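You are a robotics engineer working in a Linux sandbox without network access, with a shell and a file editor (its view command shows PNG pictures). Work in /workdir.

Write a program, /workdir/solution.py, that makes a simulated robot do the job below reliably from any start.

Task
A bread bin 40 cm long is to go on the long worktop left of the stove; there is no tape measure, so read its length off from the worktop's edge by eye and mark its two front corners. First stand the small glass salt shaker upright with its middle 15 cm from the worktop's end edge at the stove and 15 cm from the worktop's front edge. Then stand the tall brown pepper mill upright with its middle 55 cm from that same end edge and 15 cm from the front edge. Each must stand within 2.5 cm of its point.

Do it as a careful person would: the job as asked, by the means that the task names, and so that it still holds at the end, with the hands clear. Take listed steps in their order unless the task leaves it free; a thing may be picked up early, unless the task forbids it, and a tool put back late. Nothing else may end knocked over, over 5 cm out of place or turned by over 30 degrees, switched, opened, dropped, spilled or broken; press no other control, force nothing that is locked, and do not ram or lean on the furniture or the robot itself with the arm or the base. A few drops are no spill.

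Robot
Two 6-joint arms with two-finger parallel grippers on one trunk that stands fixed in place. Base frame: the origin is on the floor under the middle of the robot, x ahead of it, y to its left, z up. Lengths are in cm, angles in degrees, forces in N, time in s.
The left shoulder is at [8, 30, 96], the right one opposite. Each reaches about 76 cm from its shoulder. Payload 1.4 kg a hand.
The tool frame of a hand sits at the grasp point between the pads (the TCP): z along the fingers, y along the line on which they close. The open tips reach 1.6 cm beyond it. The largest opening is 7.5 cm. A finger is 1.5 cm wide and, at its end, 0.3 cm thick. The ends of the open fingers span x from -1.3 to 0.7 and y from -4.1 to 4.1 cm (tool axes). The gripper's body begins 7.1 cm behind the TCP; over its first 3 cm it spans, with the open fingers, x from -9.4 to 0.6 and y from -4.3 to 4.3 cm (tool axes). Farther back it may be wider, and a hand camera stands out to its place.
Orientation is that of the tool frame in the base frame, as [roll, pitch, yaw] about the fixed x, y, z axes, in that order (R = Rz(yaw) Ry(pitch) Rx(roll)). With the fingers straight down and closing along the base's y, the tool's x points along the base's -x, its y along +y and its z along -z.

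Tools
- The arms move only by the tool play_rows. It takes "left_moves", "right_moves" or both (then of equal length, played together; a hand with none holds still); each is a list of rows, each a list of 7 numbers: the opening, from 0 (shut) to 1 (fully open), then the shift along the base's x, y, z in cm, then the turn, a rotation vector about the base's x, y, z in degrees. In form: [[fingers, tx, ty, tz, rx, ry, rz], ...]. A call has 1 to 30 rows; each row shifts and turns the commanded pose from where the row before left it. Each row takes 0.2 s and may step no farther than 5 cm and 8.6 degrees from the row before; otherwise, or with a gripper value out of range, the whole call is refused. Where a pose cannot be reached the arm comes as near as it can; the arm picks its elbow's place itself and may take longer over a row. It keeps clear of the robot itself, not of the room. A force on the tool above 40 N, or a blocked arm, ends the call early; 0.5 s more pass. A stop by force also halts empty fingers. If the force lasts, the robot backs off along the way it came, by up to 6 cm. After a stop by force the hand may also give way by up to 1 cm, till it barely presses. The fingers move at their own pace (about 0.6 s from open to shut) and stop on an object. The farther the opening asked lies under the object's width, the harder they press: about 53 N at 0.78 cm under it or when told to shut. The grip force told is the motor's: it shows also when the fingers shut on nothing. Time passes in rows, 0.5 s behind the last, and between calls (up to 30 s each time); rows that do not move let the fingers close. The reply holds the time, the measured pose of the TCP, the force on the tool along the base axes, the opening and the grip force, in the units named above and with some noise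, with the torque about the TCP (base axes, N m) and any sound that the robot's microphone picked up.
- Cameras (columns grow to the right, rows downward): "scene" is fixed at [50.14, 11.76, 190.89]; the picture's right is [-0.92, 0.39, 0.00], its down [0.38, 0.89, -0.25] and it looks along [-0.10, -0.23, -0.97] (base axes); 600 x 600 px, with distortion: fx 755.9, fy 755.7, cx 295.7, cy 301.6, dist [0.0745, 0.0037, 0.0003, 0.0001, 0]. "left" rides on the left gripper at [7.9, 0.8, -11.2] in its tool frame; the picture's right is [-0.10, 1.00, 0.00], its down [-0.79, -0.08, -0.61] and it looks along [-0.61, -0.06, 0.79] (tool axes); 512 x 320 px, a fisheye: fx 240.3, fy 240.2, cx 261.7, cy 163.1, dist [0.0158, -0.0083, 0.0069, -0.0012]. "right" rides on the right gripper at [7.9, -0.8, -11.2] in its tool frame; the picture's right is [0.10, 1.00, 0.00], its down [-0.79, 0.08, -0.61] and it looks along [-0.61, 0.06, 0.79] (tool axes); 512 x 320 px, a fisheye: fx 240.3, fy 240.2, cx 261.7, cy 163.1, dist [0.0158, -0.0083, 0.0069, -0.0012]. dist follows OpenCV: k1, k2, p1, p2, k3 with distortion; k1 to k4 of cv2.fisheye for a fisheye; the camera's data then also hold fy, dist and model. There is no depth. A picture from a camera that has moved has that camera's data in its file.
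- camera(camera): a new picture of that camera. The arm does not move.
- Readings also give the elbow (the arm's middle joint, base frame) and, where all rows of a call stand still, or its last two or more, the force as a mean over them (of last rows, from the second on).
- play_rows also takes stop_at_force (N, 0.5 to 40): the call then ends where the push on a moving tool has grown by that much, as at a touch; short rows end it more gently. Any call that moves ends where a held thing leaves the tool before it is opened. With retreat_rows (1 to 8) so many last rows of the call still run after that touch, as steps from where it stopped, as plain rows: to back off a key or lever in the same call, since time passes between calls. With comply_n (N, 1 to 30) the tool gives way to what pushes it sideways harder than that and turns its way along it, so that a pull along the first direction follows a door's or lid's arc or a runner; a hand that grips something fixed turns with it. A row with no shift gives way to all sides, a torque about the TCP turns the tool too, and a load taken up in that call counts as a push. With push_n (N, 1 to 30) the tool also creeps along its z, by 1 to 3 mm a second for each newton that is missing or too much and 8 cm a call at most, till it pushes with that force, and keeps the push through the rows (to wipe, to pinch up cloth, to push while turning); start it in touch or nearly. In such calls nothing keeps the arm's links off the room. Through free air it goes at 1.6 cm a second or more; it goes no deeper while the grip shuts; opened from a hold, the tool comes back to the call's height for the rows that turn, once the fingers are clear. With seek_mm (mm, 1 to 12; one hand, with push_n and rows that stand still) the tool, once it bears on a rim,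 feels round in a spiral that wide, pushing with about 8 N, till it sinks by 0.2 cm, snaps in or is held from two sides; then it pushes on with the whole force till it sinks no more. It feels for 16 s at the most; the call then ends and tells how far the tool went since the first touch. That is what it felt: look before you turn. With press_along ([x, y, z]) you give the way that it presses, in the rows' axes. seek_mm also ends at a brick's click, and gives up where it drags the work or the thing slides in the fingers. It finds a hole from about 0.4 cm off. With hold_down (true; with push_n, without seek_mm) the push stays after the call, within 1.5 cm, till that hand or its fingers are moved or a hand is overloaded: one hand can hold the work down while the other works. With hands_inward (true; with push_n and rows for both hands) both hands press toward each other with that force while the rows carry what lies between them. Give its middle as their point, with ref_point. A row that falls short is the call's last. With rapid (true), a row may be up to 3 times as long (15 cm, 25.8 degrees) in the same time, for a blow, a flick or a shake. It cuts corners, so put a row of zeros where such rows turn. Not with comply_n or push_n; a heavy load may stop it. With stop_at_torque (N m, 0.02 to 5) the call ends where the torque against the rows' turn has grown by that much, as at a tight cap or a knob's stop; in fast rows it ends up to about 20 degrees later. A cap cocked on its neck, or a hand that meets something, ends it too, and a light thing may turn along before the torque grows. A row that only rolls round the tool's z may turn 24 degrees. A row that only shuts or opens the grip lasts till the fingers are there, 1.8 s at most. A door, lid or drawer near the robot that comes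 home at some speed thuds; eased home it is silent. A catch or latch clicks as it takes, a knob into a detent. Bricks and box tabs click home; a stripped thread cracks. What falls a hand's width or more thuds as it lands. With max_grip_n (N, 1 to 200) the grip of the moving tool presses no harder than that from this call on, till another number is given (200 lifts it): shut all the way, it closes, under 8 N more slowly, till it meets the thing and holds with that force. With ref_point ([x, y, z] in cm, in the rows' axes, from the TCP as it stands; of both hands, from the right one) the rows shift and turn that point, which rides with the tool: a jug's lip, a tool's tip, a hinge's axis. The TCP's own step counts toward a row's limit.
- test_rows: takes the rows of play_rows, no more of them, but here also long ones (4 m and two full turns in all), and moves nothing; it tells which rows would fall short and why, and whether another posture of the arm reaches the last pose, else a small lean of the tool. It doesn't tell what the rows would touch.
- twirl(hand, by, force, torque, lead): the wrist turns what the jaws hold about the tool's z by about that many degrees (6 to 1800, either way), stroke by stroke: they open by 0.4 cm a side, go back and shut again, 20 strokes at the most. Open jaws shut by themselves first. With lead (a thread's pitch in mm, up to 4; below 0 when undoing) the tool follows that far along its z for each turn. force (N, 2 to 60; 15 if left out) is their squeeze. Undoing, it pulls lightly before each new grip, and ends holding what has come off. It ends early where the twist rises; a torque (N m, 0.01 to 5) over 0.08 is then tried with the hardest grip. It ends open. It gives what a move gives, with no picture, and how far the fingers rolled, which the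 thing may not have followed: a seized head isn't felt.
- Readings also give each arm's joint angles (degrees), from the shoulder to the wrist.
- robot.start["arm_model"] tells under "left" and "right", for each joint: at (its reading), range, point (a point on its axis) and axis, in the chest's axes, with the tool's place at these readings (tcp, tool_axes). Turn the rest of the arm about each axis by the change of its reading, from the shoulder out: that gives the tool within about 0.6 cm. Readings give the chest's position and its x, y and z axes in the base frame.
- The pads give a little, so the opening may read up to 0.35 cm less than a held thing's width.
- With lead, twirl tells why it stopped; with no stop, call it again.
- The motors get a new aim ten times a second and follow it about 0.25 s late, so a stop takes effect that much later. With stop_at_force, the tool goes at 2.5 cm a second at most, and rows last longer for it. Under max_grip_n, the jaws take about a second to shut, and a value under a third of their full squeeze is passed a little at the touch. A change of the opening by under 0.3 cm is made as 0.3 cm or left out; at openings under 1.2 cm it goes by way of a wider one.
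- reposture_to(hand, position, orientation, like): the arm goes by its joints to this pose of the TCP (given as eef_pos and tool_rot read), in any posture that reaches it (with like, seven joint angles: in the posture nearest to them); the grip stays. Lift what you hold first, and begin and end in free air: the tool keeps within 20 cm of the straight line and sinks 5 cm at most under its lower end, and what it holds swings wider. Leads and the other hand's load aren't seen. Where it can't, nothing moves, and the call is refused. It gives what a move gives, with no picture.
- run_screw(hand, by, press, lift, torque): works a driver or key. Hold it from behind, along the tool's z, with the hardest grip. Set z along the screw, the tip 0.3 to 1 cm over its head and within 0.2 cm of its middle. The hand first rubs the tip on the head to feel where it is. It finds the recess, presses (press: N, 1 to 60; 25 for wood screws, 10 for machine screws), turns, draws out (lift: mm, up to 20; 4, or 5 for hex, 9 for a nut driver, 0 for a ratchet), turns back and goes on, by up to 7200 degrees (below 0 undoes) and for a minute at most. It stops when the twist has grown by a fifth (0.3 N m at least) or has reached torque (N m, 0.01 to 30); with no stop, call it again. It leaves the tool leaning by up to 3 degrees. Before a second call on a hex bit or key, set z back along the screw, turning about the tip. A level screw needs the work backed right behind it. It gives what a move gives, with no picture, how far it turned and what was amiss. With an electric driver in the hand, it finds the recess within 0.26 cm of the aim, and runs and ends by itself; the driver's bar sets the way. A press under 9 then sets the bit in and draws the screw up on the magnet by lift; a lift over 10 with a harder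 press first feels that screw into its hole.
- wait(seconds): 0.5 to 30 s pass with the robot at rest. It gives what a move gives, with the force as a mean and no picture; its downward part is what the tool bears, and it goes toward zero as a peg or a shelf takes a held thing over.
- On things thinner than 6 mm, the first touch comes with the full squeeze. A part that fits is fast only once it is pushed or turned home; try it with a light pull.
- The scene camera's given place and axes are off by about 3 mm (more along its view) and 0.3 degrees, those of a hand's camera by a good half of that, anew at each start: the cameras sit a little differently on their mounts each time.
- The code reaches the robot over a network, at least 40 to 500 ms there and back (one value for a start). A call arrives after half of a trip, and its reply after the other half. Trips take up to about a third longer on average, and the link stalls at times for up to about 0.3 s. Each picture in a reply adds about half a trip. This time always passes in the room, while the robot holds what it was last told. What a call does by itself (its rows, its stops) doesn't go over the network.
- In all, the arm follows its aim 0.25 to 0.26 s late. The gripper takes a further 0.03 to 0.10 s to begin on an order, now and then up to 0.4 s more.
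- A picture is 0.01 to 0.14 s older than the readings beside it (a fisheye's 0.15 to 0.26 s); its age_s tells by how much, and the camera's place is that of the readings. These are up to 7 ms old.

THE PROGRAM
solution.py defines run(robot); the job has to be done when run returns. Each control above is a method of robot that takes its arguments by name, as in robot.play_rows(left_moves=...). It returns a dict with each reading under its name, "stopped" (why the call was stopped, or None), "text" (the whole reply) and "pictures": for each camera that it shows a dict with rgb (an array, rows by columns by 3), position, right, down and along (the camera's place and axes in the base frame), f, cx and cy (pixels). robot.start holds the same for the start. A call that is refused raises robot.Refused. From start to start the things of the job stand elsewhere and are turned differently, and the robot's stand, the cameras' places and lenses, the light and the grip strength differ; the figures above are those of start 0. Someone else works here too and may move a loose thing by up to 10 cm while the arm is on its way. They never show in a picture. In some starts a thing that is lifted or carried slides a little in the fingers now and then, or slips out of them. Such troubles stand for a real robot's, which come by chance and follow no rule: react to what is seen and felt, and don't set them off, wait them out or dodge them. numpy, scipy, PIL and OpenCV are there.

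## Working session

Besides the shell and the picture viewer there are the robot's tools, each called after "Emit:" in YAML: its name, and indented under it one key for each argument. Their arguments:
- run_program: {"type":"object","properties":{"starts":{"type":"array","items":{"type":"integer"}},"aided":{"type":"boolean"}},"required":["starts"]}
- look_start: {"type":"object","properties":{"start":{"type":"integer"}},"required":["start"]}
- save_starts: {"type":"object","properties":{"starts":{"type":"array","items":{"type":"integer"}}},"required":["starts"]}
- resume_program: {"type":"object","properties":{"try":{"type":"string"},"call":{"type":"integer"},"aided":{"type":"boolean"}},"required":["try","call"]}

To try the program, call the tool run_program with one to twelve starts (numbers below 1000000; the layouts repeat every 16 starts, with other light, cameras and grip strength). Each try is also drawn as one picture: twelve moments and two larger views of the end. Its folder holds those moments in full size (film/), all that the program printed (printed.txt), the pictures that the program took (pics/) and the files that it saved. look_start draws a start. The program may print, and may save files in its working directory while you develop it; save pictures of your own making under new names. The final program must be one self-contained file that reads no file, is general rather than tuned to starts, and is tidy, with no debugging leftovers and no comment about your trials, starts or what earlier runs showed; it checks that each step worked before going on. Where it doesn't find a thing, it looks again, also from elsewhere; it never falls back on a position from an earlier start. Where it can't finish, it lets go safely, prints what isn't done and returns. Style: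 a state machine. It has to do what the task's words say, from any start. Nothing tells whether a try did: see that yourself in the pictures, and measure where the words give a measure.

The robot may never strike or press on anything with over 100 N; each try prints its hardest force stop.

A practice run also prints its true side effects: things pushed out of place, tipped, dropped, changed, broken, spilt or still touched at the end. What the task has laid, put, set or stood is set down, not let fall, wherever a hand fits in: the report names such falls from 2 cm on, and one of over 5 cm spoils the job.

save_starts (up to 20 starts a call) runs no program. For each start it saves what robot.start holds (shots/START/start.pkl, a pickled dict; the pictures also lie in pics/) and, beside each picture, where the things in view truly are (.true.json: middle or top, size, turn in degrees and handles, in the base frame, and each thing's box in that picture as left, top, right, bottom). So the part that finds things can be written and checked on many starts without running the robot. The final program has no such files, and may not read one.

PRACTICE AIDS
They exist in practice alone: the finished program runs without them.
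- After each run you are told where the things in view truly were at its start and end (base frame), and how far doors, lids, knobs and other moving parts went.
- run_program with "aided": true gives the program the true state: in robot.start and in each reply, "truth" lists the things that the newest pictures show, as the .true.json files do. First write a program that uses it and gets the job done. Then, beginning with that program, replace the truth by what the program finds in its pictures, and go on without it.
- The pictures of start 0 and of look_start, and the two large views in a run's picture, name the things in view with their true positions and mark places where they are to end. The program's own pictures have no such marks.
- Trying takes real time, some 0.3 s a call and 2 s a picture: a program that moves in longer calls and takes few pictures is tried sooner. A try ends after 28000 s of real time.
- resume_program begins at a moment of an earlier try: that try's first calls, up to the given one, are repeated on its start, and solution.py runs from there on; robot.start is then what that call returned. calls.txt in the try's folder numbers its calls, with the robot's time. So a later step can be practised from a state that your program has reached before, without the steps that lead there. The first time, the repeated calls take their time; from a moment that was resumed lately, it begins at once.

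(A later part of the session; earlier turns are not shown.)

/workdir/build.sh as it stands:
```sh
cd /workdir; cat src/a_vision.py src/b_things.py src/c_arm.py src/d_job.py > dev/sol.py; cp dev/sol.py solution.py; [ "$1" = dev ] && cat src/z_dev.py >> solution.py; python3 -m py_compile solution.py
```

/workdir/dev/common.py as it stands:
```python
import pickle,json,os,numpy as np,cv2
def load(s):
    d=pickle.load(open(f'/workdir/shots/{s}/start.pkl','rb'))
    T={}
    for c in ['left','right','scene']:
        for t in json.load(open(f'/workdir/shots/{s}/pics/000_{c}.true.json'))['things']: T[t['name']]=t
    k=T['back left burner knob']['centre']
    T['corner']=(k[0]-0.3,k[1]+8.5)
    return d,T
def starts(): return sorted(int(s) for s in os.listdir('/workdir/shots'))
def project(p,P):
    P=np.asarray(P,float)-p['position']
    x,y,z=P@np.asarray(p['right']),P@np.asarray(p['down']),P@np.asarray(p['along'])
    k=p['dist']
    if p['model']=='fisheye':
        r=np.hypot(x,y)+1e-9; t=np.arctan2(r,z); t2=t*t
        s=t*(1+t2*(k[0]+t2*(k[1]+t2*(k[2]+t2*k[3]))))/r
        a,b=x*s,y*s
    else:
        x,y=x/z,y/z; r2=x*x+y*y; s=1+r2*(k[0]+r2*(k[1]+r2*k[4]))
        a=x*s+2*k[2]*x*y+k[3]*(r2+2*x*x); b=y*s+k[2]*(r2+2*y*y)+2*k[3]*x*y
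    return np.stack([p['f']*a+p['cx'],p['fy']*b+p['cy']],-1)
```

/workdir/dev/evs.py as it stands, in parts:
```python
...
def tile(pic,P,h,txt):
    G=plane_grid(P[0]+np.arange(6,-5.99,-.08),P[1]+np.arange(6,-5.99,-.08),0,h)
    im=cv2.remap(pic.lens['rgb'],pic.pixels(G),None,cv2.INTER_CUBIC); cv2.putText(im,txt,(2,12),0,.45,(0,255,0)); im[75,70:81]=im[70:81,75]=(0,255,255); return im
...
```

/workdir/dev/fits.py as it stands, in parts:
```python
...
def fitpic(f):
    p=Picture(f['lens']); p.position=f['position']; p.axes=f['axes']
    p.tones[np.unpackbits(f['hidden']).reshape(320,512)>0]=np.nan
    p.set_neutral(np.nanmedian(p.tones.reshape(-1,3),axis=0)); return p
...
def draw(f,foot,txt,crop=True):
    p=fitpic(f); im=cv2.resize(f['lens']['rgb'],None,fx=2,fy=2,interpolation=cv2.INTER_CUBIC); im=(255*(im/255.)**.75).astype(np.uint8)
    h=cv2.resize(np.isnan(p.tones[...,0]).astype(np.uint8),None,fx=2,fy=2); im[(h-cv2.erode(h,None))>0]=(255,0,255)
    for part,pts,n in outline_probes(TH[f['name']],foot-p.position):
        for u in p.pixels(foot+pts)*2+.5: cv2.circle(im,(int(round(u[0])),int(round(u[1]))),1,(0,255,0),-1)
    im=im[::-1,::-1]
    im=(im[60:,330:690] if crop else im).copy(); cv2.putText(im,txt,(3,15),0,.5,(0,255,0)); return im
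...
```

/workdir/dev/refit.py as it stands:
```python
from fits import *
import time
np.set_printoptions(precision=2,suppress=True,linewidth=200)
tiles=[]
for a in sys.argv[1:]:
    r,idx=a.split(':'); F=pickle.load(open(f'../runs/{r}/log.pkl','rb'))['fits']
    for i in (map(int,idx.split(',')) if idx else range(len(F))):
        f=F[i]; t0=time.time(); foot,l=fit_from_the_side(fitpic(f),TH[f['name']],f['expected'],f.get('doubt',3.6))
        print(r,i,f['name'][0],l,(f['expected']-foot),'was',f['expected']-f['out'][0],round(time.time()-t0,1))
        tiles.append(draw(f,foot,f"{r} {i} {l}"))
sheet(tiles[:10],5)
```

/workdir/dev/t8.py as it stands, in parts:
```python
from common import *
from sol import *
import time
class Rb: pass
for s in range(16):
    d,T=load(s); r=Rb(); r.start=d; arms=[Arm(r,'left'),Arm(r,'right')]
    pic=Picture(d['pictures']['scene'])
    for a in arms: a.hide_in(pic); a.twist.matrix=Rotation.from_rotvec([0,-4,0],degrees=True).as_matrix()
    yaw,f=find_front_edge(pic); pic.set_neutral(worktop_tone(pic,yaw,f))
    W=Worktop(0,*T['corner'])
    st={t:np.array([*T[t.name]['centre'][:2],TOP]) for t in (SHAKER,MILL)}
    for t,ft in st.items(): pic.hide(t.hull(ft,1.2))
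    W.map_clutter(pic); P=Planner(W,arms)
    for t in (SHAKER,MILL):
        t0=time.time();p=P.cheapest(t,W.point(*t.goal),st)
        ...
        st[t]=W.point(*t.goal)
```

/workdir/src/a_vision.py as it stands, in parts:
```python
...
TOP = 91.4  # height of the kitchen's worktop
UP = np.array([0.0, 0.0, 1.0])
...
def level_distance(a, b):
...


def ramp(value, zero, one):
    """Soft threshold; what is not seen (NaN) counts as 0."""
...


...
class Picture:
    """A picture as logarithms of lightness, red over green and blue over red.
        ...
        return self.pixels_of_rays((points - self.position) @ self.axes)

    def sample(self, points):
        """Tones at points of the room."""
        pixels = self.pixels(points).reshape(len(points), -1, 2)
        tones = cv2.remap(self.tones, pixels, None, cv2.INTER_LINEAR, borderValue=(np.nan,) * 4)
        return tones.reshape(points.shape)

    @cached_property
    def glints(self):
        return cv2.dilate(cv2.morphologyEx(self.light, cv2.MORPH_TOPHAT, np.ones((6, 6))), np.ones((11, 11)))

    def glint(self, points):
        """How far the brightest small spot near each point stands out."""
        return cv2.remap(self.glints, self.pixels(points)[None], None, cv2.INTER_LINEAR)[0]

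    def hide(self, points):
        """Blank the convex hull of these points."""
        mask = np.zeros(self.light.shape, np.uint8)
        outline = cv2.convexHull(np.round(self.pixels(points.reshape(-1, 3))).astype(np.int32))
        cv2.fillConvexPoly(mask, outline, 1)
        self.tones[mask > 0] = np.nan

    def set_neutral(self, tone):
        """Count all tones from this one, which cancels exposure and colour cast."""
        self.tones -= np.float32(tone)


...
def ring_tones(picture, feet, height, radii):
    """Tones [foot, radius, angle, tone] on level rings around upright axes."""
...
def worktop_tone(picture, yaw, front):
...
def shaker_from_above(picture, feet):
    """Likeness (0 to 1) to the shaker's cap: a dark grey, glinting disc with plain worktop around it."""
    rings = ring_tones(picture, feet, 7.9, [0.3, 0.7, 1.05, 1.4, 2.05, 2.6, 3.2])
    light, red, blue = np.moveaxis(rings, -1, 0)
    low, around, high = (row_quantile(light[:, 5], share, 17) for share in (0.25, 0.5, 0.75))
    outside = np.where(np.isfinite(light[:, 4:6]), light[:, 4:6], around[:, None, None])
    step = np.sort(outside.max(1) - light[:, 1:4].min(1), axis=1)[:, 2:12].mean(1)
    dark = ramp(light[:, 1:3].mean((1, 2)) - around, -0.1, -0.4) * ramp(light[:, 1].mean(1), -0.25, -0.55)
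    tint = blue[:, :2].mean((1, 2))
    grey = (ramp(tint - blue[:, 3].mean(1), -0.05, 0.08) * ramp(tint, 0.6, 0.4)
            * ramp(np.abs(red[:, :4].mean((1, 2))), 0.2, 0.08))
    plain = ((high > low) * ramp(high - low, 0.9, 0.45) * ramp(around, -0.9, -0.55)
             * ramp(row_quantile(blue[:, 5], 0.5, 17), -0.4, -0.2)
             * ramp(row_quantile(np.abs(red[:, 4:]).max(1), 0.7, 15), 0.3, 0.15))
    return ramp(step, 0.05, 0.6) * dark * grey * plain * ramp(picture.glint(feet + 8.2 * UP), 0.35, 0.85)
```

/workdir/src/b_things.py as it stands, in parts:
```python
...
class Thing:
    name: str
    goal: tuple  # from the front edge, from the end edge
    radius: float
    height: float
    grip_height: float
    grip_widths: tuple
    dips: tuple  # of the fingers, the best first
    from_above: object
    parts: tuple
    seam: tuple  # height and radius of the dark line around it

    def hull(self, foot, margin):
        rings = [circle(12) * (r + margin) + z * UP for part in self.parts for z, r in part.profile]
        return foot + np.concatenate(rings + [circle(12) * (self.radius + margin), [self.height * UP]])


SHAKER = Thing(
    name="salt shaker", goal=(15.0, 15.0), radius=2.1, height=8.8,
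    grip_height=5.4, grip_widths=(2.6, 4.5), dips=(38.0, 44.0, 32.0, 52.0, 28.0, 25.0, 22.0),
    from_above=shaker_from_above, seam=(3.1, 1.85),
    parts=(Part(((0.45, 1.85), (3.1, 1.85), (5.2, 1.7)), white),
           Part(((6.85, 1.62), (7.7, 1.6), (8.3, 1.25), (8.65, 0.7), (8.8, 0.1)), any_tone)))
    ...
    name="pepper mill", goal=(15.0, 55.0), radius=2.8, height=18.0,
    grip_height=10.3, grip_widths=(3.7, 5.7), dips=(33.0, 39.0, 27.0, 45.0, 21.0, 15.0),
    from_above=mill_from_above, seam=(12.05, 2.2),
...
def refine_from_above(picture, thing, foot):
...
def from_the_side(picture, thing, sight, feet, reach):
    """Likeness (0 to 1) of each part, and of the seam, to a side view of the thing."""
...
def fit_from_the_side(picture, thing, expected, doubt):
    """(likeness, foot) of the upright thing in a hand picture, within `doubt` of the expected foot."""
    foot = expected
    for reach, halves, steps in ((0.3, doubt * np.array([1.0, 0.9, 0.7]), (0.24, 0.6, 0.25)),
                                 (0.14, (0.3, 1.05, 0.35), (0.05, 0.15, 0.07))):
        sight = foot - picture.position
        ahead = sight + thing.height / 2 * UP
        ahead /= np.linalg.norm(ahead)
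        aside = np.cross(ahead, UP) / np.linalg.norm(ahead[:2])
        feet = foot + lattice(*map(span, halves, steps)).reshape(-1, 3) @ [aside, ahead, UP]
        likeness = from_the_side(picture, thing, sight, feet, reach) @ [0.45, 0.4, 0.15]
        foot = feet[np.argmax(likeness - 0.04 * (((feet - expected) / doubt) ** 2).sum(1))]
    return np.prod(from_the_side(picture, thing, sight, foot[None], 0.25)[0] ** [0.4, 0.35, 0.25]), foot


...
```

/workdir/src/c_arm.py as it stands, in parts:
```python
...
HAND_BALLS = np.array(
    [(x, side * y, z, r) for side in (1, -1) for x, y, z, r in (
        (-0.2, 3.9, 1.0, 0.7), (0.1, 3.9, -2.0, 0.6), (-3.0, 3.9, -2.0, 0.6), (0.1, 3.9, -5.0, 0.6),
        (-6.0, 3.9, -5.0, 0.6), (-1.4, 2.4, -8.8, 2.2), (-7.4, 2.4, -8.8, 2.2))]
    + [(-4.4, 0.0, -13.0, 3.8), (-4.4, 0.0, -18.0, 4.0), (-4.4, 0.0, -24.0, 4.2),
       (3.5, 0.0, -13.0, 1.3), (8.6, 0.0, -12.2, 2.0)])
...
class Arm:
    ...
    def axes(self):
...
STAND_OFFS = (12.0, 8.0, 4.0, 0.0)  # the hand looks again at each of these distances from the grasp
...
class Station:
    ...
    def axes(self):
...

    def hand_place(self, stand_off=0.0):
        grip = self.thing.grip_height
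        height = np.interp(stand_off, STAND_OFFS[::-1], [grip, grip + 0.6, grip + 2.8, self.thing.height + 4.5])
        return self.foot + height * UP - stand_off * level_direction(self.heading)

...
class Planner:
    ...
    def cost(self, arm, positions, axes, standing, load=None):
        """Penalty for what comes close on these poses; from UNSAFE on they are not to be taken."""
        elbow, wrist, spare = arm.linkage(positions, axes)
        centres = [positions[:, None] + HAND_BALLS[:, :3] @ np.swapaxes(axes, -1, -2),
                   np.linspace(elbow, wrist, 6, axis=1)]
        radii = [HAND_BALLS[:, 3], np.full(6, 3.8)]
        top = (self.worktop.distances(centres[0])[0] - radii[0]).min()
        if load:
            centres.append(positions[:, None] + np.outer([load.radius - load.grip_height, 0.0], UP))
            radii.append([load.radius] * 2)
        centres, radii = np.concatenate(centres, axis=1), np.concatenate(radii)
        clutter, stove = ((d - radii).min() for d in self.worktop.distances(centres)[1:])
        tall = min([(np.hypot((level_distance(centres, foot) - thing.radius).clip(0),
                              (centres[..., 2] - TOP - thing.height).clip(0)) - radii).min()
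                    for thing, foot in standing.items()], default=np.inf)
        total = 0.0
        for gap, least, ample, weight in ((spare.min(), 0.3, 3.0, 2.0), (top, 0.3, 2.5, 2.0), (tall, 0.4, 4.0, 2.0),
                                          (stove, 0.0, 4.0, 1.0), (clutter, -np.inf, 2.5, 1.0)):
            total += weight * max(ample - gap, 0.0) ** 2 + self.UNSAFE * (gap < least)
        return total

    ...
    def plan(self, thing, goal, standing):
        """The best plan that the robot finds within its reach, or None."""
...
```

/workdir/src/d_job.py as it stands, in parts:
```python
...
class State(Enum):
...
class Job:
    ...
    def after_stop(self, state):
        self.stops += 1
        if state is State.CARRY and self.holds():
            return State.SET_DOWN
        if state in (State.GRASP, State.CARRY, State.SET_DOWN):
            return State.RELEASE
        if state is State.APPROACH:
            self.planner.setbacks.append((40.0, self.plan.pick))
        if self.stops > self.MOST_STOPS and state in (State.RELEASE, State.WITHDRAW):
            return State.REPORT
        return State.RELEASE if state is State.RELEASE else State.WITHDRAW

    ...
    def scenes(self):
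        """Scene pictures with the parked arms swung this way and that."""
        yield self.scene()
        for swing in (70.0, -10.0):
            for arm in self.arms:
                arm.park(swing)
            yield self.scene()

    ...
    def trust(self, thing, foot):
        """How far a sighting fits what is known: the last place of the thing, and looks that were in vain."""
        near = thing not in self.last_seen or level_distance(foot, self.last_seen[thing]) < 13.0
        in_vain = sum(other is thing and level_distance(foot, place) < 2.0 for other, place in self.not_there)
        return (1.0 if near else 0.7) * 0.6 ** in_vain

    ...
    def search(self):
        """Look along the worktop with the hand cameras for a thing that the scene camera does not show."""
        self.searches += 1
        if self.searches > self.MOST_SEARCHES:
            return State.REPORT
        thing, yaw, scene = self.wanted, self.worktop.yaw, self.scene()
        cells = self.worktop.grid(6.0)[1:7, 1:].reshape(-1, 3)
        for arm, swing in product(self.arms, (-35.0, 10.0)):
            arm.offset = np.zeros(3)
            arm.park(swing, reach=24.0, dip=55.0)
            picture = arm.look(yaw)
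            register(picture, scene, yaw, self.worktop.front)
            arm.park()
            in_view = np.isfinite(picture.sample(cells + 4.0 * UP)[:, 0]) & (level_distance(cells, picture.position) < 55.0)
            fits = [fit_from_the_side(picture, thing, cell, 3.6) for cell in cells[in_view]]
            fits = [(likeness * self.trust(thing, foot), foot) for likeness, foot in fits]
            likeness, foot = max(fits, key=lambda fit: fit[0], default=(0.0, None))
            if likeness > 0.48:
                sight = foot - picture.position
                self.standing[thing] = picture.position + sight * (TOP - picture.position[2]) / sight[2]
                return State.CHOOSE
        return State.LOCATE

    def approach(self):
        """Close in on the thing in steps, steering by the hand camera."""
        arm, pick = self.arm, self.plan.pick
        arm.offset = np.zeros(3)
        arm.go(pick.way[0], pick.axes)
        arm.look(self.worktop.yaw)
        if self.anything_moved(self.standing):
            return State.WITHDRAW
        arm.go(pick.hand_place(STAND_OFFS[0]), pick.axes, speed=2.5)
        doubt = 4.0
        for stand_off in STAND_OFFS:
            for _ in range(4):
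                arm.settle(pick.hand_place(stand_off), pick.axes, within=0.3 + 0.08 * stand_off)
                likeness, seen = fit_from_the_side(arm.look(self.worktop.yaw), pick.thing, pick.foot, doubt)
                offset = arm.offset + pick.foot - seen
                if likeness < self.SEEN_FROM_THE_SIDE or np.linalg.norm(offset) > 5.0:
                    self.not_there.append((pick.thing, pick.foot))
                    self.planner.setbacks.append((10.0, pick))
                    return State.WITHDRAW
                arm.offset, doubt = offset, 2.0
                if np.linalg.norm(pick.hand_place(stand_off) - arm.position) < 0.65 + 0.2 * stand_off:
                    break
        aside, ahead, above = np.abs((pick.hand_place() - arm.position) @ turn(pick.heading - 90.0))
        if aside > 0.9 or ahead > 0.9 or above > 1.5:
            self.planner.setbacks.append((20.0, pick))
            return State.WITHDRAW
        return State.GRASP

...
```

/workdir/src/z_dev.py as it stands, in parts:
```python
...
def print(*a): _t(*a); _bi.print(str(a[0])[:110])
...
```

View /workdir/dev/m0.png

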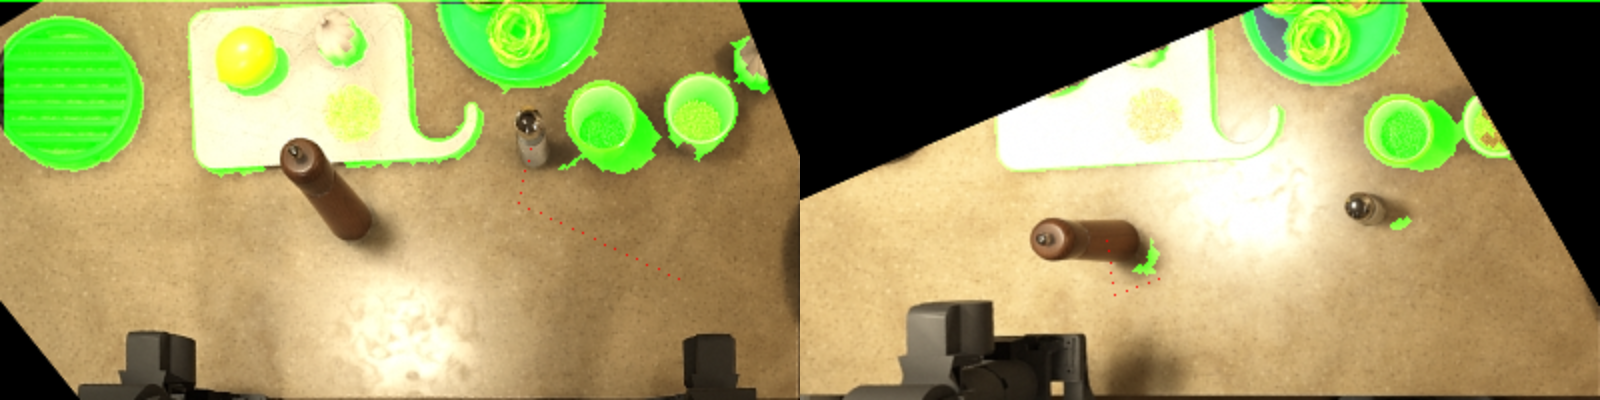

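```bash
cd /workdir && python3 - <<'EOF'
s=open('src/c_arm.py').read()
s=s.replace('''    def hand_place(self, stand_off=0.0):
        grip = self.thing.grip_height
        height''','''    @cached_property
    def grip_height(self):
        """A flatter hand grips higher up, to keep its camera off the worktop."""
        lowest = (HAND_BALLS[:, :3] @ self.axes[2] - HAND_BALLS[:, 3]).min()
        return np.clip(1.6 - lowest, *self.thing.grip_heights)

    def hand_place(self, stand_off=0.0):
        grip = self.grip_height
        height''')
s=s.replace("load.radius - load.grip_height, 0.0]","load.radius - load.grip_heights[0], 0.0]")
s=s.replace("((spare.min(), 0.3, 3.0, 2.0),","((spare.min(), -1.0, 3.0, 2.0),")
open('src/c_arm.py','w').write(s)
s=open('src/b_things.py').read()
s=s.replace("    grip_height: float\n","    grip_heights: tuple\n")
s=s.replace("grip_height=5.4,","grip_heights=(5.2, 7.3),").replace("28.0, 25.0, 22.0)","28.0, 24.0, 21.0, 18.0)").replace("grip_height=10.3,","grip_heights=(10.0, 10.5),")
open('src/b_things.py','w').write(s)
EOF
sh build.sh dev; cd dev; python3 t8.py | paste - - | sed -n 4,7p
```

```text
3 salt shaker ('right', 21.0, 0, 0, 21.5, 21) 0.6	3 pepper mill ('left', 33.0, 0, 0, 4.2, 7) 0.4
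4 salt shaker ('right', 32.0, 0, -8, 5.8, 11) 0.6	4 pepper mill ('left', 33.0, 0, 0, 5.3, 11) 0.5
5 salt shaker ('right', 32.0, 22, 0, 10.3, 18) 0.9	5 pepper mill ('left', 33.0, 0, 0, 23.4, 10) 0.7
6 salt shaker ('left', 21.0, 0, 0, 15.0, 23) 0.7	6 pepper mill ('left', 33.0, 0, 0, 3.6, 6) 0.5
```

Emit:
run_program:
  starts: [3,6,14,1]
  aided: true

```text
start 3: the program ran to its end; ended at 99 s after 79 calls; force stops 0; side effects: none; picture: runs/008_start3/film.png
truly, at the start (base frame, cm): salt shaker middle [71.3, -9.3, 95.8], turned 0.0 degrees; worktop top [77.0, 26.6, 91.4], turned -90.0 degrees; pepper mill middle [62.8, 14.2, 100.4], turned -40.0 degrees; back left burner knob middle [40.3, -51.5, 83.8], turned to 0.0 degrees (shut 0.0, open 165.0); front left burner knob middle [40.3, -61.5, 83.8], turned to 0.0 degrees (shut 0.0, open 165.0); burner grate middle [57.2, -60.0, 92.2], turned -90.0 degrees; right base cupboard door middle [45.9, 37.1, 51.5], turned to 0.0 degrees (shut 0.0, open 108.0); frying pan middle [52.9, -69.2, 97.8], turned -118.0 degrees; garlic dish middle [74.5, -30.0, 93.7], turned -90.0 degrees; top drawer middle [70.2, -12.9, 78.5], slid to 0.0 (shut 0.0, open 57.5); chilli dish middle [73.5, -18.0, 93.7], turned -90.0 degrees
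truly, at the end (base frame, cm): salt shaker middle [55.1, -27.8, 95.8], turned -15.0 degrees; worktop top [77.0, 26.6, 91.4], turned -90.0 degrees; pepper mill middle [54.5, 11.5, 100.4], turned -45.0 degrees; back left burner knob middle [40.3, -51.5, 83.8], turned to 0.0 degrees (shut 0.0, open 165.0)
truly, parts that move: back left burner knob turns from 0 (shut) to 165 (open) degrees: 0 at the start, 0 to 0 on the way, 0 at the end; front left burner knob turns from 0 (shut) to 165 (open) degrees: 0 at the start, 0 to 0 on the way, 0 at the end; right base cupboard door turns from 0 (shut) to 108 (open) degrees: 0 at the start, 0 to 0 on the way, 0 at the end; top drawer slides from 0 (shut) to 575 (open) mm: 0 at the start, 0 to 0 on the way, 0 at the end; second drawer slides from 0 (shut) to 575 (open) mm: 0 at the start, 0 to 0 on the way, 0 at the end; timer dial turns from 0 (shut) to 355 (open) degrees: 0 at the start, 0 to 0 on the way, 0 at the end
Done: the salt shaker stands 0.4 cm from its point.
Done: the pepper mill stands 0.4 cm from its point.
sta sur FULL FULL loc cho rep

start 6: the program ran to its end; ended at 165 s after 105 calls; force stops 0; side effects: none; picture: runs/008_start6/film.png
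truly, at the start (base frame, cm): salt shaker middle [65.2, 21.0, 95.8], turned -15.0 degrees; worktop top [67.0, 56.6, 91.4], turned -90.0 degrees; pepper mill middle [50.3, 46.8, 100.4], turned -45.0 degrees; oven knob middle [30.3, -51.7, 83.8], turned to 0.0 degrees (shut 0.0, open 265.0); wooden spoon middle [45.2, -43.1, 98.5], turned -123.0 degrees; front left burner knob middle [30.3, -31.5, 83.8], turned to 0.0 degrees (shut 0.0, open 165.0); frying pan middle [42.9, -39.2, 97.8], turned -118.0 degrees; burner grate middle [47.2, -30.0, 92.2], turned -90.0 degrees; front right burner knob middle [30.3, -71.9, 83.8], turned to 0.0 degrees (shut 0.0, open 165.0); back left burner knob middle [30.3, -21.5, 83.8], turned to 0.0 degrees (shut 0.0, open 165.0); burner grate middle [47.2, -73.8, 92.2], turned -90.0 degrees; chilli dish middle [63.5, 12.0, 93.7], turned -90.0 degrees; back right burner knob middle [30.3, -81.9, 83.8], turned to 0.0 degrees (shut 0.0, open 165.0); top drawer middle [60.2, 17.1, 78.5], slid to 0.0 (shut 0.0, open 57.5); chopping board middle [69.7, 46.0, 92.0], turned -87.0 degrees
truly, at the end (base frame, cm): salt shaker middle [45.1, 1.7, 95.8], turned -43.0 degrees; worktop top [67.0, 56.6, 91.4], turned -90.0 degrees; pepper mill middle [45.2, 42.2, 100.4], turned -48.0 degrees; wooden spoon middle [45.2, -43.1, 98.5], turned -123.0 degrees; frying pan middle [42.9, -39.2, 97.8], turned -118.0 degrees; front left burner knob middle [30.3, -31.5, 83.8], turned to 0.0 degrees (shut 0.0, open 165.0); burner grate middle [47.2, -30.0, 92.2], turned -90.0 degrees; oven knob middle [30.3, -51.7, 83.8], turned to 0.0 degrees (shut 0.0, open 265.0); back left burner knob middle [30.3, -21.5, 83.8], turned to 0.0 degrees (shut 0.0,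 open 165.0)
truly, parts that move: oven knob turns from 0 (shut) to 265 (open) degrees: 0 at the start, 0 to 0 on the way, 0 at the end; front left burner knob turns from 0 (shut) to 165 (open) degrees: 0 at the start, 0 to 0 on the way, 0 at the end; front right burner knob turns from 0 (shut) to 165 (open) degrees: 0 at the start, 0 to 0 on the way, 0 at the end; back left burner knob turns from 0 (shut) to 165 (open) degrees: 0 at the start, 0 to 0 on the way, 0 at the end; back right burner knob turns from 0 (shut) to 165 (open) degrees: 0 at the start, 0 to 0 on the way, 0 at the end; top drawer slides from 0 (shut) to 575 (open) mm: 0 at the start, 0 to 0 on the way, 0 at the end; timer dial turns from 0 (shut) to 355 (open) degrees: 0 at the start, 0 to 0 on the way, 0 at the end; second drawer slides from 0 (shut) to 575 (open) mm: 0 at the start, 0 to 0 on the way, 0 at the end
Done: the salt shaker stands 0.8 cm from its point.
Done: the pepper mill stands 0.5 cm from its point.
sta sur FULL loc cho sea cho app gra car set rel wit loc cho sea cho rep

start 14: the program ran to its end; ended at 99 s after 78 calls; force stops 0; side effects: none; picture: runs/008_start14/film.png
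truly, at the start (base frame, cm): salt shaker middle [44.2, -2.1, 95.8], turned -93.0 degrees; worktop top [72.0, 31.6, 91.4], turned -90.0 degrees; pepper mill middle [51.3, 0.8, 100.4], turned -159.0 degrees; back left burner knob middle [35.3, -46.5, 83.8], turned to 0.0 degrees (shut 0.0, open 165.0); front left burner knob middle [35.3, -56.5, 83.8], turned to 0.0 degrees (shut 0.0, open 165.0); burner grate middle [52.2, -55.0, 92.2], turned -90.0 degrees; frying pan middle [47.9, -64.2, 97.8], turned -118.0 degrees; wooden spoon middle [50.2, -68.1, 98.5], turned -123.0 degrees; right base cupboard door middle [40.9, 42.1, 51.5], turned to 0.0 degrees (shut 0.0, open 108.0); oven knob middle [35.3, -76.7, 83.8], turned to 0.0 degrees (shut 0.0, open 265.0); garlic dish middle [69.5, -25.0, 93.7], turned -90.0 degrees
truly, at the end (base frame, cm): salt shaker middle [50.6, -24.2, 95.8], turned -114.0 degrees; worktop top [72.0, 31.6, 91.4], turned -90.0 degrees; pepper mill middle [50.3, 16.4, 100.4], turned -142.0 degrees; back left burner knob middle [35.3, -46.5, 83.8], turned to 0.0 degrees (shut 0.0, open 165.0); front left burner knob middle [35.3, -56.5, 83.8], turned to 0.0 degrees (shut 0.0, open 165.0); frying pan middle [47.9, -64.2, 97.8], turned -118.0 degrees; burner grate middle [52.2, -55.0, 92.2], turned -90.0 degrees; wooden spoon middle [50.2, -68.1, 98.5], turned -123.0 degrees
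truly, parts that move: back left burner knob turns from 0 (shut) to 165 (open) degrees: 0 at the start, 0 to 0 on the way, 0 at the end; front left burner knob turns from 0 (shut) to 165 (open) degrees: 0 at the start, 0 to 0 on the way, 0 at the end; right base cupboard door turns from 0 (shut) to 108 (open) degrees: 0 at the start, 0 to 0 on the way, 0 at the end; oven knob turns from 0 (shut) to 265 (open) degrees: 0 at the start, 0 to 0 on the way, 0 at the end; top drawer slides from 0 (shut) to 575 (open) mm: 0 at the start, 0 to 0 on the way, 0 at the end; second drawer slides from 0 (shut) to 575 (open) mm: 0 at the start, 0 to 0 on the way, 0 at the end
Done: the salt shaker stands 1.0 cm from its point.
Done: the pepper mill stands 0.6 cm from its point.
sta sur FULL FULL loc cho rep

start 1: the program ran to its end; ended at 153 s after 94 calls; force stops 0; side effects: none; picture: runs/008_start1/film.png
truly, at the start (base frame, cm): salt shaker middle [56.9, -1.8, 95.8], turned 58.0 degrees; pepper mill middle [50.1, 9.8, 100.4], turned 107.0 degrees; back left burner knob middle [35.3, -46.5, 83.8], turned to 0.0 degrees (shut 0.0, open 165.0); front left burner knob middle [35.3, -56.5, 83.8], turned to 0.0 degrees (shut 0.0, open 165.0); burner grate middle [52.2, -55.0, 92.2], turned -90.0 degrees; frying pan middle [47.9, -64.2, 97.8], turned -118.0 degrees; wooden spoon middle [50.2, -68.1, 98.5], turned -123.0 degrees; right base cupboard door middle [40.9, 42.1, 51.5], turned to 0.0 degrees (shut 0.0, open 108.0); oven knob middle [35.3, -76.7, 83.8], turned to 0.0 degrees (shut 0.0, open 265.0); garlic dish middle [69.5, -25.0, 93.7], turned -90.0 degrees
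truly, at the end (base frame, cm): salt shaker middle [51.2, -23.6, 95.8], turned 52.0 degrees; worktop top [72.0, 31.6, 91.4], turned -90.0 degrees; pepper mill middle [50.4, 16.6, 100.4], turned 116.0 degrees; back left burner knob middle [35.3, -46.5, 83.8], turned to 0.0 degrees (shut 0.0, open 165.0); front left burner knob middle [35.3, -56.5, 83.8], turned to 0.0 degrees (shut 0.0, open 165.0); frying pan middle [47.9, -64.2, 97.8], turned -118.0 degrees; burner grate middle [52.2, -55.0, 92.2], turned -90.0 degrees; wooden spoon middle [50.2, -68.1, 98.5], turned -123.0 degrees
truly, parts that move: back left burner knob turns from 0 (shut) to 165 (open) degrees: 0 at the start, 0 to 0 on the way, 0 at the end; front left burner knob turns from 0 (shut) to 165 (open) degrees: 0 at the start, 0 to 0 on the way, 0 at the end; right base cupboard door turns from 0 (shut) to 108 (open) degrees: 0 at the start, 0 to 0 on the way, 0 at the end; oven knob turns from 0 (shut) to 265 (open) degrees: 0 at the start, 0 to 0 on the way, 0 at the end; top drawer slides from 0 (shut) to 575 (open) mm: 0 at the start, 0 to 0 on the way, 0 at the end; second drawer slides from 0 (shut) to 575 (open) mm: 0 at the start, 0 to 0 on the way, 0 at the end; timer dial turns from 0 (shut) to 355 (open) degrees: 0 at the start, 0 to 0 on the way, 0 at the end
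Done: the salt shaker stands 1.0 cm from its point.
Done: the pepper mill stands 0.5 cm from its point.
sta sur loc cho app wit FULL FULL loc cho rep
```

```bash
cd /workdir && cut -c1-170 runs/008_start6/trace.txt | grep -v TRUTH | head -70; echo; cut -c1-170 runs/008_start1/trace.txt | head -32
```

```text
0 START
4 SURVEY
7   worktop [-0.3, 29.9, -13.25]
7 LOCATE
8   above pepper mill [(0.91, [50.51, 46.5])]
8   above salt shaker [(0.78, [65.19, 21.04])]
8 CHOOSE
10   off {'pepper mill': [5.39, 4.99], 'salt shaker': [20.28, 19.52]}
10   plan salt shaker left [21.0, -8.62, -36.22, 14.93, 23.0] [44.91, 1.51, 91.4]
10 APPROACH
13   above pepper mill [(0.91, [50.51, 46.5])]
13   above salt shaker [(0.75, [65.23, 21.06]), (0.33, [66.13, 15.94])]
15   fit 0.64 [-1.78, -0.04, 0.73]
17   fit 0.62 [1.02, -0.25, -0.27]
19   fit 0.65 [0.29, -0.06, -0.07]
22   fit 0.57 [0.01, 0.05, 0.0]
22   width 7.49 lead [0.03, 0.04, -0.45] miss [0.13, 0.06, 0.18] offset [-0.46, -0.3, 0.39] twist [-0.1, -1.4, -4.8]
22 GRASP
24   above pepper mill [(0.89, [50.51, 46.5])]
24   above salt shaker []
24   width 3.23 lead [0.01, 0.07, -0.49] miss [0.15, 0.03, 0.22] offset [-0.46, -0.3, 0.39] twist [-0.1, -1.4, -4.8]
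24 CARRY
32   width 3.23 lead [0.17, -0.15, 1.29] miss [-0.01, 0.25, 2.71] offset [-0.46, -0.3, 0.39] twist [-0.1, -1.4, -4.8]
32 SET_DOWN
40   width 3.23 lead [-0.19, 0.23, -0.7] miss [0.35, -0.13, 0.4] offset [-0.46, -0.3, 0.39] twist [-0.1, -1.4, -4.8]
40 RELEASE
41 WITHDRAW
44 LOCATE
45   above pepper mill [(0.92, [50.51, 46.5])]
45   above salt shaker []
48   above pepper mill [(0.95, [50.52, 46.5])]
48   above salt shaker []
50    TEXT 70.6 ['right hand out of reach, approached as far as the arm can: row 3 (row 3: joint 4 at its end (1 is at the shoulder); short by 1.0 cm and 3.0 degrees)']
51   above pepper mill [(0.91, [50.51, 46.5])]
51   above salt shaker []
53 CHOOSE
53   off {'pepper mill': [5.39, 4.99]}
53 SEARCH
57   fit 0.44 [1.06, -1.37, 1.7]
60   fit 0.51 [0.85, -0.79, 1.81]
60 CHOOSE
62   off {'pepper mill': [5.39, 4.99], 'salt shaker': [0.45, -0.37]}
62   plan pepper mill left [33.0, 20.33, 16.39, 3.57, 6.0] [45.12, 41.51, 91.4]
62 APPROACH
65   above pepper mill [(0.9, [50.51, 46.5])]
65   above salt shaker []
67   fit 0.78 [-0.47, -0.3, 0.66]
69   fit 0.72 [0.58, 0.14, -0.44]
72   fit 0.76 [-0.11, -0.14, 0.01]
74   fit 0.78 [-0.11, -0.17, -0.06]
74   width 7.49 lead [0.3, 0.11, 0.09] miss [-0.16, -0.38, 0.06] offset [-0.11, -0.47, 0.16] twist [0.46, -1.22, -4.89]
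74 GRASP
76   above pepper mill []
76   above salt shaker []
76   width 4.58 lead [0.21, 0.07, 0.09] miss [-0.07, -0.34, 0.06] offset [-0.11, -0.47, 0.16] twist [0.46, -1.22, -4.89]
76 CARRY
80   width 4.58 lead [0.34, -0.15, 1.24] miss [-0.2, -0.11, 2.73] offset [-0.11, -0.47, 0.16] twist [0.46, -1.22, -4.89]
80 SET_DOWN
88   width 4.58 lead [-0.17, -0.26, -0.14] miss [0.31, 0.0, 0.04] offset [-0.11, -0.47, 0.16] twist [0.46, -1.22, -4.89]
88 RELEASE
89 WITHDRAW
92 LOCATE
93   above pepper mill [(0.87, [45.43, 41.87])]
93   above salt shaker []
96   above pepper mill [(0.91, [45.45, 41.87])]
96   above salt shaker []
97    TEXT 154.0 ['left hand out of reach, approached as far as the arm can: row 6 (row 6: joint 4 at its end (1 is at the shoulder); short by 2.2 cm and 7.0 degrees)']
98    TEXT 155.3 ['right hand out of reach, approached as far as the arm can: row 3 (row 3: joint 4 at its end (1 is at the shoulder); short by 1.1 cm and 4.0 degrees)']
99   above pepper mill [(0.9, [45.44, 41.87])]
99   above salt shaker []

0    TRUTH 0 salt shaker [56.9, -1.8, 95.8] 0
0    TRUTH 0 pepper mill [50.1, 9.8, 100.4] 0
0 START
4 SURVEY
7   worktop [0.1, 35.7, -37.45]
7 LOCATE
8   above pepper mill [(1.0, [50.78, 10.47]), (0.61, [62.05, -8.35])]
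8   above salt shaker [(1.0, [57.35, -0.97])]
8 CHOOSE
10   off {'pepper mill': [0.11, -7.17], 'salt shaker': [6.61, 21.39]}
10   plan salt shaker right [38.0, 29.47, 9.69, 5.15, 16.0] [50.74, -22.36, 91.4]
10 APPROACH
13   above pepper mill [(1.0, [50.77, 10.47]), (0.45, [61.95, -8.31])]
13   above salt shaker [(1.0, [57.37, -0.95])]
15   fit 0.57 [-0.94, 0.74, 0.83]
17   fit 0.58 [0.53, 0.27, -0.49]
19   fit 0.34 [-0.56, -0.24, 0.43]
19   width 7.49 lead [0.32, -0.02, -0.25] miss [-3.34, -1.95, 0.8] offset [-0.42, 1.01, 0.34] twist [-0.15, -2.8, -3.74]
19 WITHDRAW
22 LOCATE
23   above pepper mill [(1.0, [50.77, 10.47]), (0.54, [62.02, -8.34])]
23   above salt shaker [(1.0, [57.37, -0.98])]
23 CHOOSE
25   off {'pepper mill': [0.1, -7.17], 'salt shaker': [6.63, 21.38]}
25   plan salt shaker right [32.0, 14.46, 9.69, 7.35, 16.0] [50.74, -22.36, 91.4]
25 APPROACH
28   above pepper mill [(1.0, [50.77, 10.47]), (0.58, [62.01, -8.36])]
28   above salt shaker [(1.0, [57.36, -0.96])]
30   fit 0.54 [-0.98, 1.33, 0.85]
32   fit 0.59 [0.48, -0.06, -0.31]
35   fit 0.57 [0.44, 0.09, -0.12]
37   fit 0.61 [-0.14, -0.05, -0.07]
```

View /workdir/runs/008_start6/film.png

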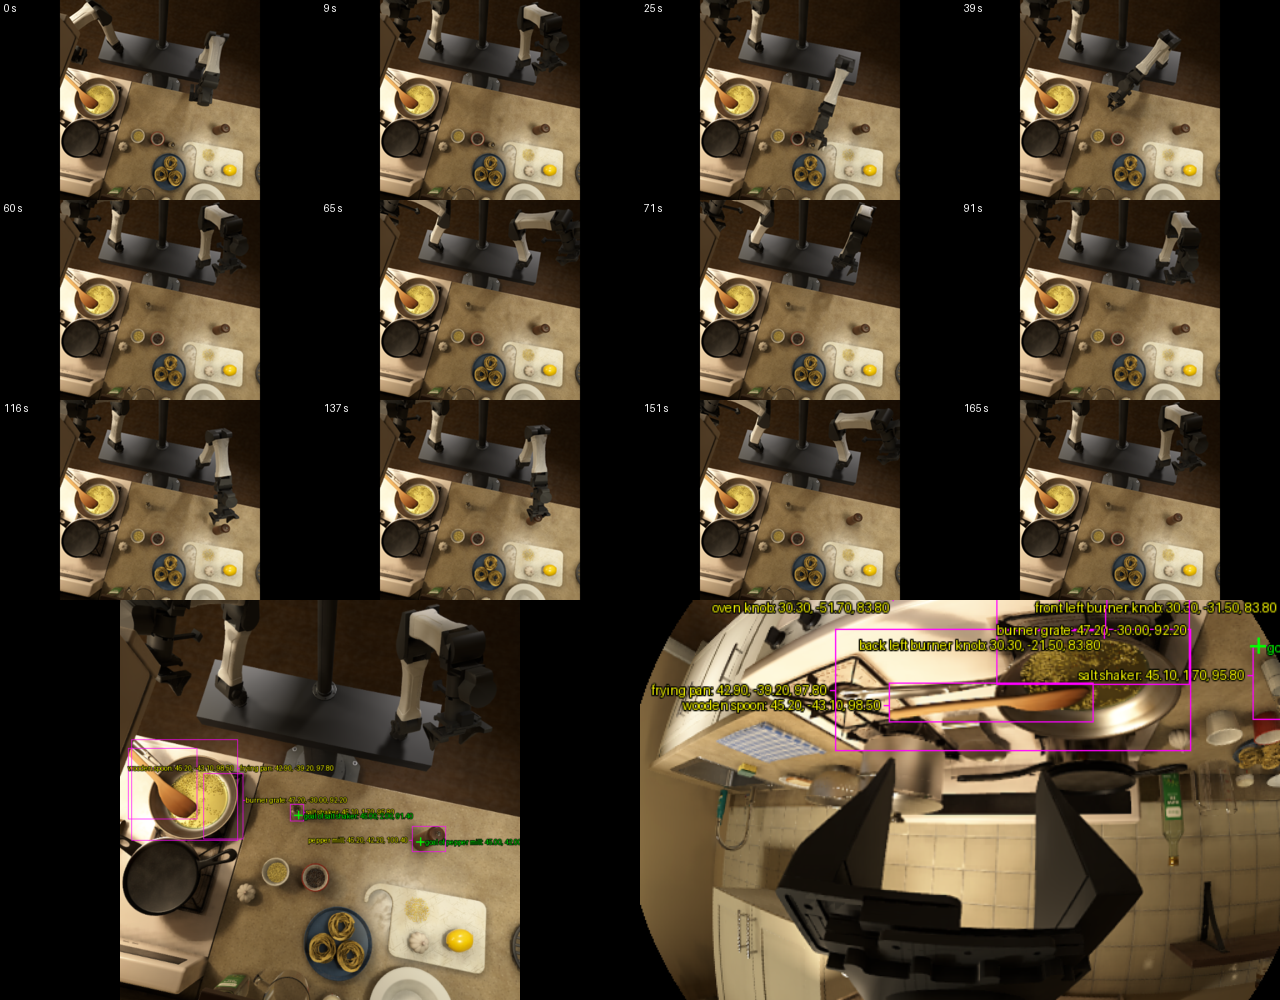

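```bash
cd /workdir/dev && cat > t12.py <<'EOF'
from fits import *
from evs import tile
np.set_printoptions(precision=2,suppress=True,linewidth=200)
L=pickle.load(open('../runs/008_start6/log.pkl','rb'))['log']
tiles=[]
for i in (44,47):
    pic=Picture(L[i][2]['pictures']['scene']); pic.set_neutral(worktop_tone(pic,-.3,29.9)); P=np.array([45.1,1.5,TOP])
    tiles.append(cv2.resize(tile(pic,P,7.9,str(i)),(580,580),interpolation=cv2.INTER_CUBIC))
    R=ring_tones(pic,P[None],7.9,[0.3, 0.7, 1.05, 1.4, 2.05, 2.6, 3.2])[0]
    if i==44: print(R[:,::2,0]); print(R.mean(1).T, pic.glint(P[None]+8.2*UP), refine_from_above(pic,SHAKER,P), pic.position)
F=pickle.load(open('../runs/008_start1/log.pkl','rb'))['fits']; f=F[2]
print(from_the_side(fitpic(f),SHAKER,f['out'][0]-f['position'],f['out'][0][None],.25))
tiles.append(draw(f,f['out'][0],'x'))
cv2.imwrite('m0.png',np.hstack(tiles)[...,::-1])
EOF
python3 t12.py
```

```text
[[-0.76 -0.48 -0.33 -0.51 -0.74 -0.91 -0.98 -1.01 -1.01 -0.98 -0.98 -0.98]
 [-0.79 -0.57 -0.62 -0.78 -0.99 -0.97 -0.93 -0.95 -0.86 -0.55 -0.56 -0.6 ]
 [-0.46 -0.6  -0.76 -0.69 -0.74 -0.68 -0.79 -0.87 -0.43 -0.04  0.1  -0.08]
 [-0.28 -0.32 -0.49 -0.39 -0.51 -0.48 -0.65 -0.51 -0.29 -0.16  0.14 -0.07]
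 [-0.15 -0.24 -0.2  -0.46 -0.19 -0.09 -0.09 -0.18 -0.19 -0.27 -0.33 -0.19]
 [-0.31 -0.33 -0.32 -0.56 -0.16 -0.09 -0.12 -0.12 -0.2  -0.25 -0.3  -0.42]
 [-0.29 -0.41 -0.65 -0.49 -0.13 -0.02 -0.05 -0.11 -0.16 -0.28 -0.2  -0.29]]
[[-0.81 -0.77 -0.51 -0.34 -0.21 -0.26 -0.25]
 [ 0.01  0.03  0.02  0.01  0.    0.02  0.02]
 [-0.04 -0.09 -0.04 -0.04 -0.02 -0.06 -0.07]] [0.62] (np.float64(0.1263742446899414), array([44.7 ,  1.48, 91.4 ])) [ 68.42  13.3  206.14]
[[0.48 0.61 0.09]]
```

View /workdir/dev/m0.png

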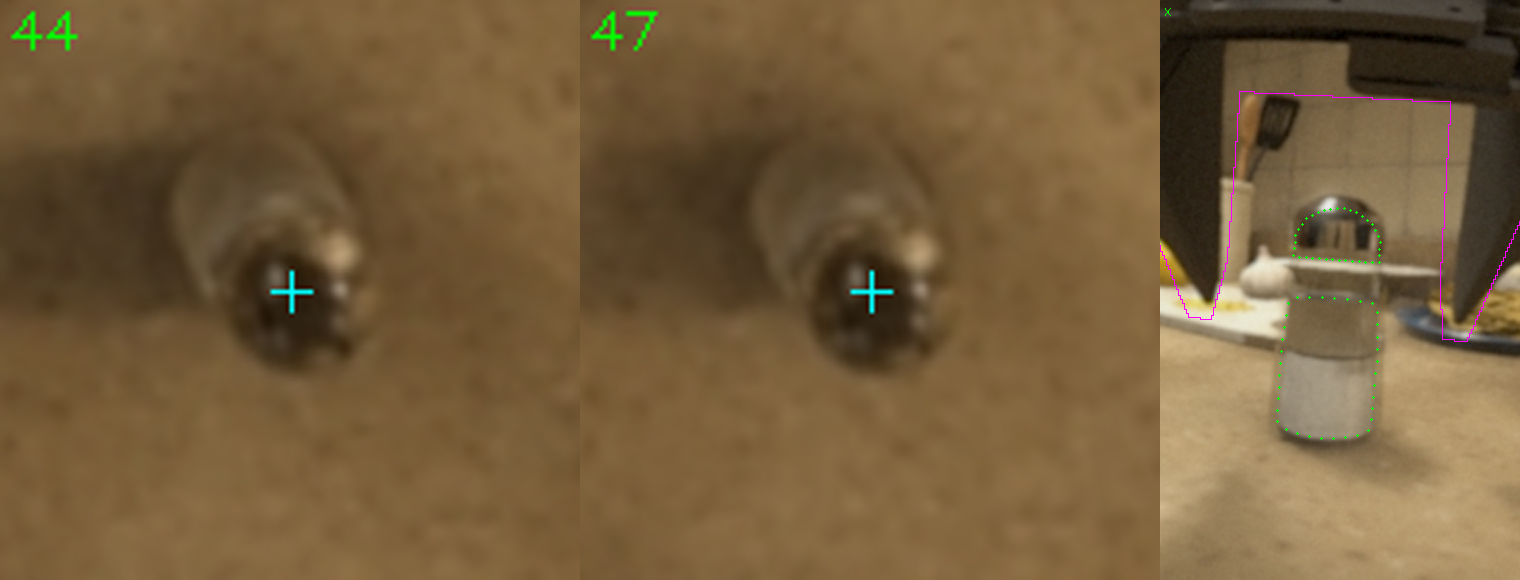

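```bash
cd /workdir && python3 - <<'EOF'
s=open('src/a_vision.py').read()
s=s.replace('''    grey = (ramp(tint - blue[:, 3].mean(1), -0.05, 0.08) * ramp(tint, 0.6, 0.4)
            * ramp(np.abs(red[:, :4].mean((1, 2))), 0.2, 0.08))
''','''    grey = (ramp(tint - blue[:, 3].mean(1), -0.2, 0.1) * ramp(tint, 0.6, 0.4)
            * ramp(np.abs(red[:, :4].mean((1, 2))), 0.2, 0.08))
''').replace("ramp(picture.glint(feet + 8.2 * UP), 0.35, 0.85)","ramp(picture.glint(feet + 8.2 * UP), 0.0, 0.95)")
open('src/a_vision.py','w').write(s)
s=open('src/b_things.py').read()
s=s.replace('''    for reach, halves, steps in ((0.3, doubt * np.array([1.0, 0.9, 0.7]), (0.24, 0.6, 0.25)),
                                 (0.14, (0.3, 1.05, 0.35), (0.05, 0.15, 0.07))):''','''    for reach, halves, steps in ((0.3, doubt * np.array([1.0, 0.9, 0.7]), (0.24, 0.6, 0.25)),
                                 (0.18, (0.3, 1.2, 0.6), (0.06, 0.15, 0.075))):''')
s=s.replace('''    return np.prod(from_the_side(picture, thing, sight, foot[None], 0.25)[0] ** [0.4, 0.35, 0.25]), foot''','''    parts = from_the_side(picture, thing, sight, foot[None], 0.25)[0]
    return np.prod(parts.clip([0.0, 0.0, 0.25]) ** [0.4, 0.35, 0.25]), foot''')
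open('src/b_things.py','w').write(s)
s=open('src/d_job.py').read()
s=s.replace("for swing in (70.0, -10.0):","for swing in (60.0, 25.0, -5.0):")
s=s.replace('''        near = thing not in self.last_seen or level_distance(foot, self.last_seen[thing]) < 13.0
''','''        moved = level_distance(foot, self.last_seen[thing]) if thing in self.last_seen else 10.0
''').replace("return (1.0 if near else 0.7) * 0.6 ** in_vain","return np.interp(moved, [2.5, 4.0, 12.0, 16.0], [1.7, 1.0, 1.0, 0.7]) * 0.5 ** in_vain")
s=s.replace("        return State.SET_DOWN\n\n    def set_down","        self.last_seen[thing] = self.plan.place.foot\n        return State.SET_DOWN\n\n    def set_down")
s=s.replace('''                    self.not_there.append((pick.thing, pick.foot))
''','''                    if stand_off == STAND_OFFS[0]:
                        self.not_there.append((pick.thing, pick.foot))
''')
s=s.replace("fits = [(likeness * self.trust(thing, foot), foot) for","fits = [(likeness * self.trust(thing, foot) ** 0.2, foot) for")
open('src/d_job.py','w').write(s)
EOF
sh build.sh dev; cd dev; python3 evs.py | tail -10; python3 t12.py | tail -3; sed -i 's/foot,l=fit_from/l,foot=fit_from/; s/{i} {l}/{i} {l:.2f}/; s/f\[.name.\]\[0\],l,/f["name"][0],round(l,2),/' refit.py; python3 refit.py 008_start1:0,1,2,3,4,5,6,7,8,9,10 006_start6:2,3,11,12,14,15,21,27,30
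```

```text
 [-1.5  -0.85 -0.01  0.79  1.15]] no end [ 1  8 11 16 25 27 28 29 30 32 40 44 45 52 65 69 76 77 78] far []
[[ 0.66  0.77  0.92  1.    1.    1.    1.  ]
 [-1.04 -0.61 -0.44  0.05  0.67  0.94  1.12]
 [-1.27 -0.86 -0.37  0.03  0.55  1.08  1.2 ]
 [ 0.03  0.03  0.11  0.26  0.41  0.53  0.66]] hidden [21.]
[[ 0.53  0.71  0.95  1.    1.    1.    1.  ]
 [-1.26 -0.89 -0.67 -0.24  0.51  0.73  0.95]
 [-0.93 -0.69 -0.3   0.21  0.81  1.11  1.36]
 [ 0.    0.    0.    0.21  0.4   0.67  0.75]] hidden [46.]
salt-mill [-0.25  0.16] [0.19 0.18] [0.98 0.72]
 [ 0.01  0.03  0.02  0.01  0.    0.02  0.02]
 [-0.04 -0.09 -0.04 -0.04 -0.02 -0.06 -0.07]] [0.62] (np.float64(0.35586562752723694), array([44.69,  1.65, 91.4 ])) [ 68.42  13.3  206.14]
[[0.48 0.61 0.09]]
008_start1 0 s 0.57 [-0.94  0.73  0.82] was [-0.94  0.74  0.83] 0.2
008_start1 1 s 0.57 [ 0.53  0.26 -0.43] was [ 0.53  0.27 -0.49] 0.1
008_start1 2 s 0.47 [ 0.16  0.31 -0.11] was [-0.56 -0.24  0.43] 0.1
008_start1 3 s 0.55 [-1.13  1.34  0.9 ] was [-0.98  1.33  0.85] 0.3
008_start1 4 s 0.59 [ 0.5  -0.11 -0.31] was [ 0.48 -0.06 -0.31] 0.1
008_start1 5 s 0.58 [ 0.45  0.08 -0.19] was [ 0.44  0.09 -0.12] 0.1
008_start1 6 s 0.61 [-0.14 -0.05 -0.07] was [-0.14 -0.05 -0.07] 0.1
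008_start1 7 p 0.73 [-0.55  0.72  0.48] was [-0.55  0.72  0.48] 0.2
008_start1 8 p 0.67 [ 0.45  0.24 -0.47] was [ 0.43  0.2  -0.47] 0.1
008_start1 9 p 0.72 [ 0.16 -0.01 -0.08] was [ 0.29 -0.09 -0.09] 0.1
008_start1 10 p 0.77 [-0.35 -0.02  0.02] was [-0.1  -0.21  0.14] 0.1
006_start6 2 s 0.54 [ 0.13 -0.09 -0.17] was [ 0.12 -0.13  0.05] 0.2
006_start6 3 s 0.13 [-0.31 -2.98  0.13] was [-0.98 -2.71  0.22] 0.2
006_start6 11 s 0.36 [ 1.45 -1.11 -0.7 ] was [ 1.72 -0.09 -0.79] 0.2
006_start6 12 s 0.36 [ 1.56 -0.83 -0.79] was [ 1.66 -0.94 -0.82] 0.2
006_start6 14 s 0.37 [-0.17  1.02  0.04] was [-0.39  0.84  0.05] 0.2
006_start6 15 s 0.37 [0.18 0.15 0.  ] was [0.09 0.27 0.02] 0.2
006_start6 21 s 0.35 [ 0.65  2.03 -0.81] was [ 0.78  1.98 -0.79] 0.2
006_start6 27 s 0.32 [-0.61  0.11  1.07] was [-2.23  2.83  0.47] 0.2
006_start6 30 s 0.45 [1.31 0.76 0.16] was [1.45 0.47 0.14] 0.2
```

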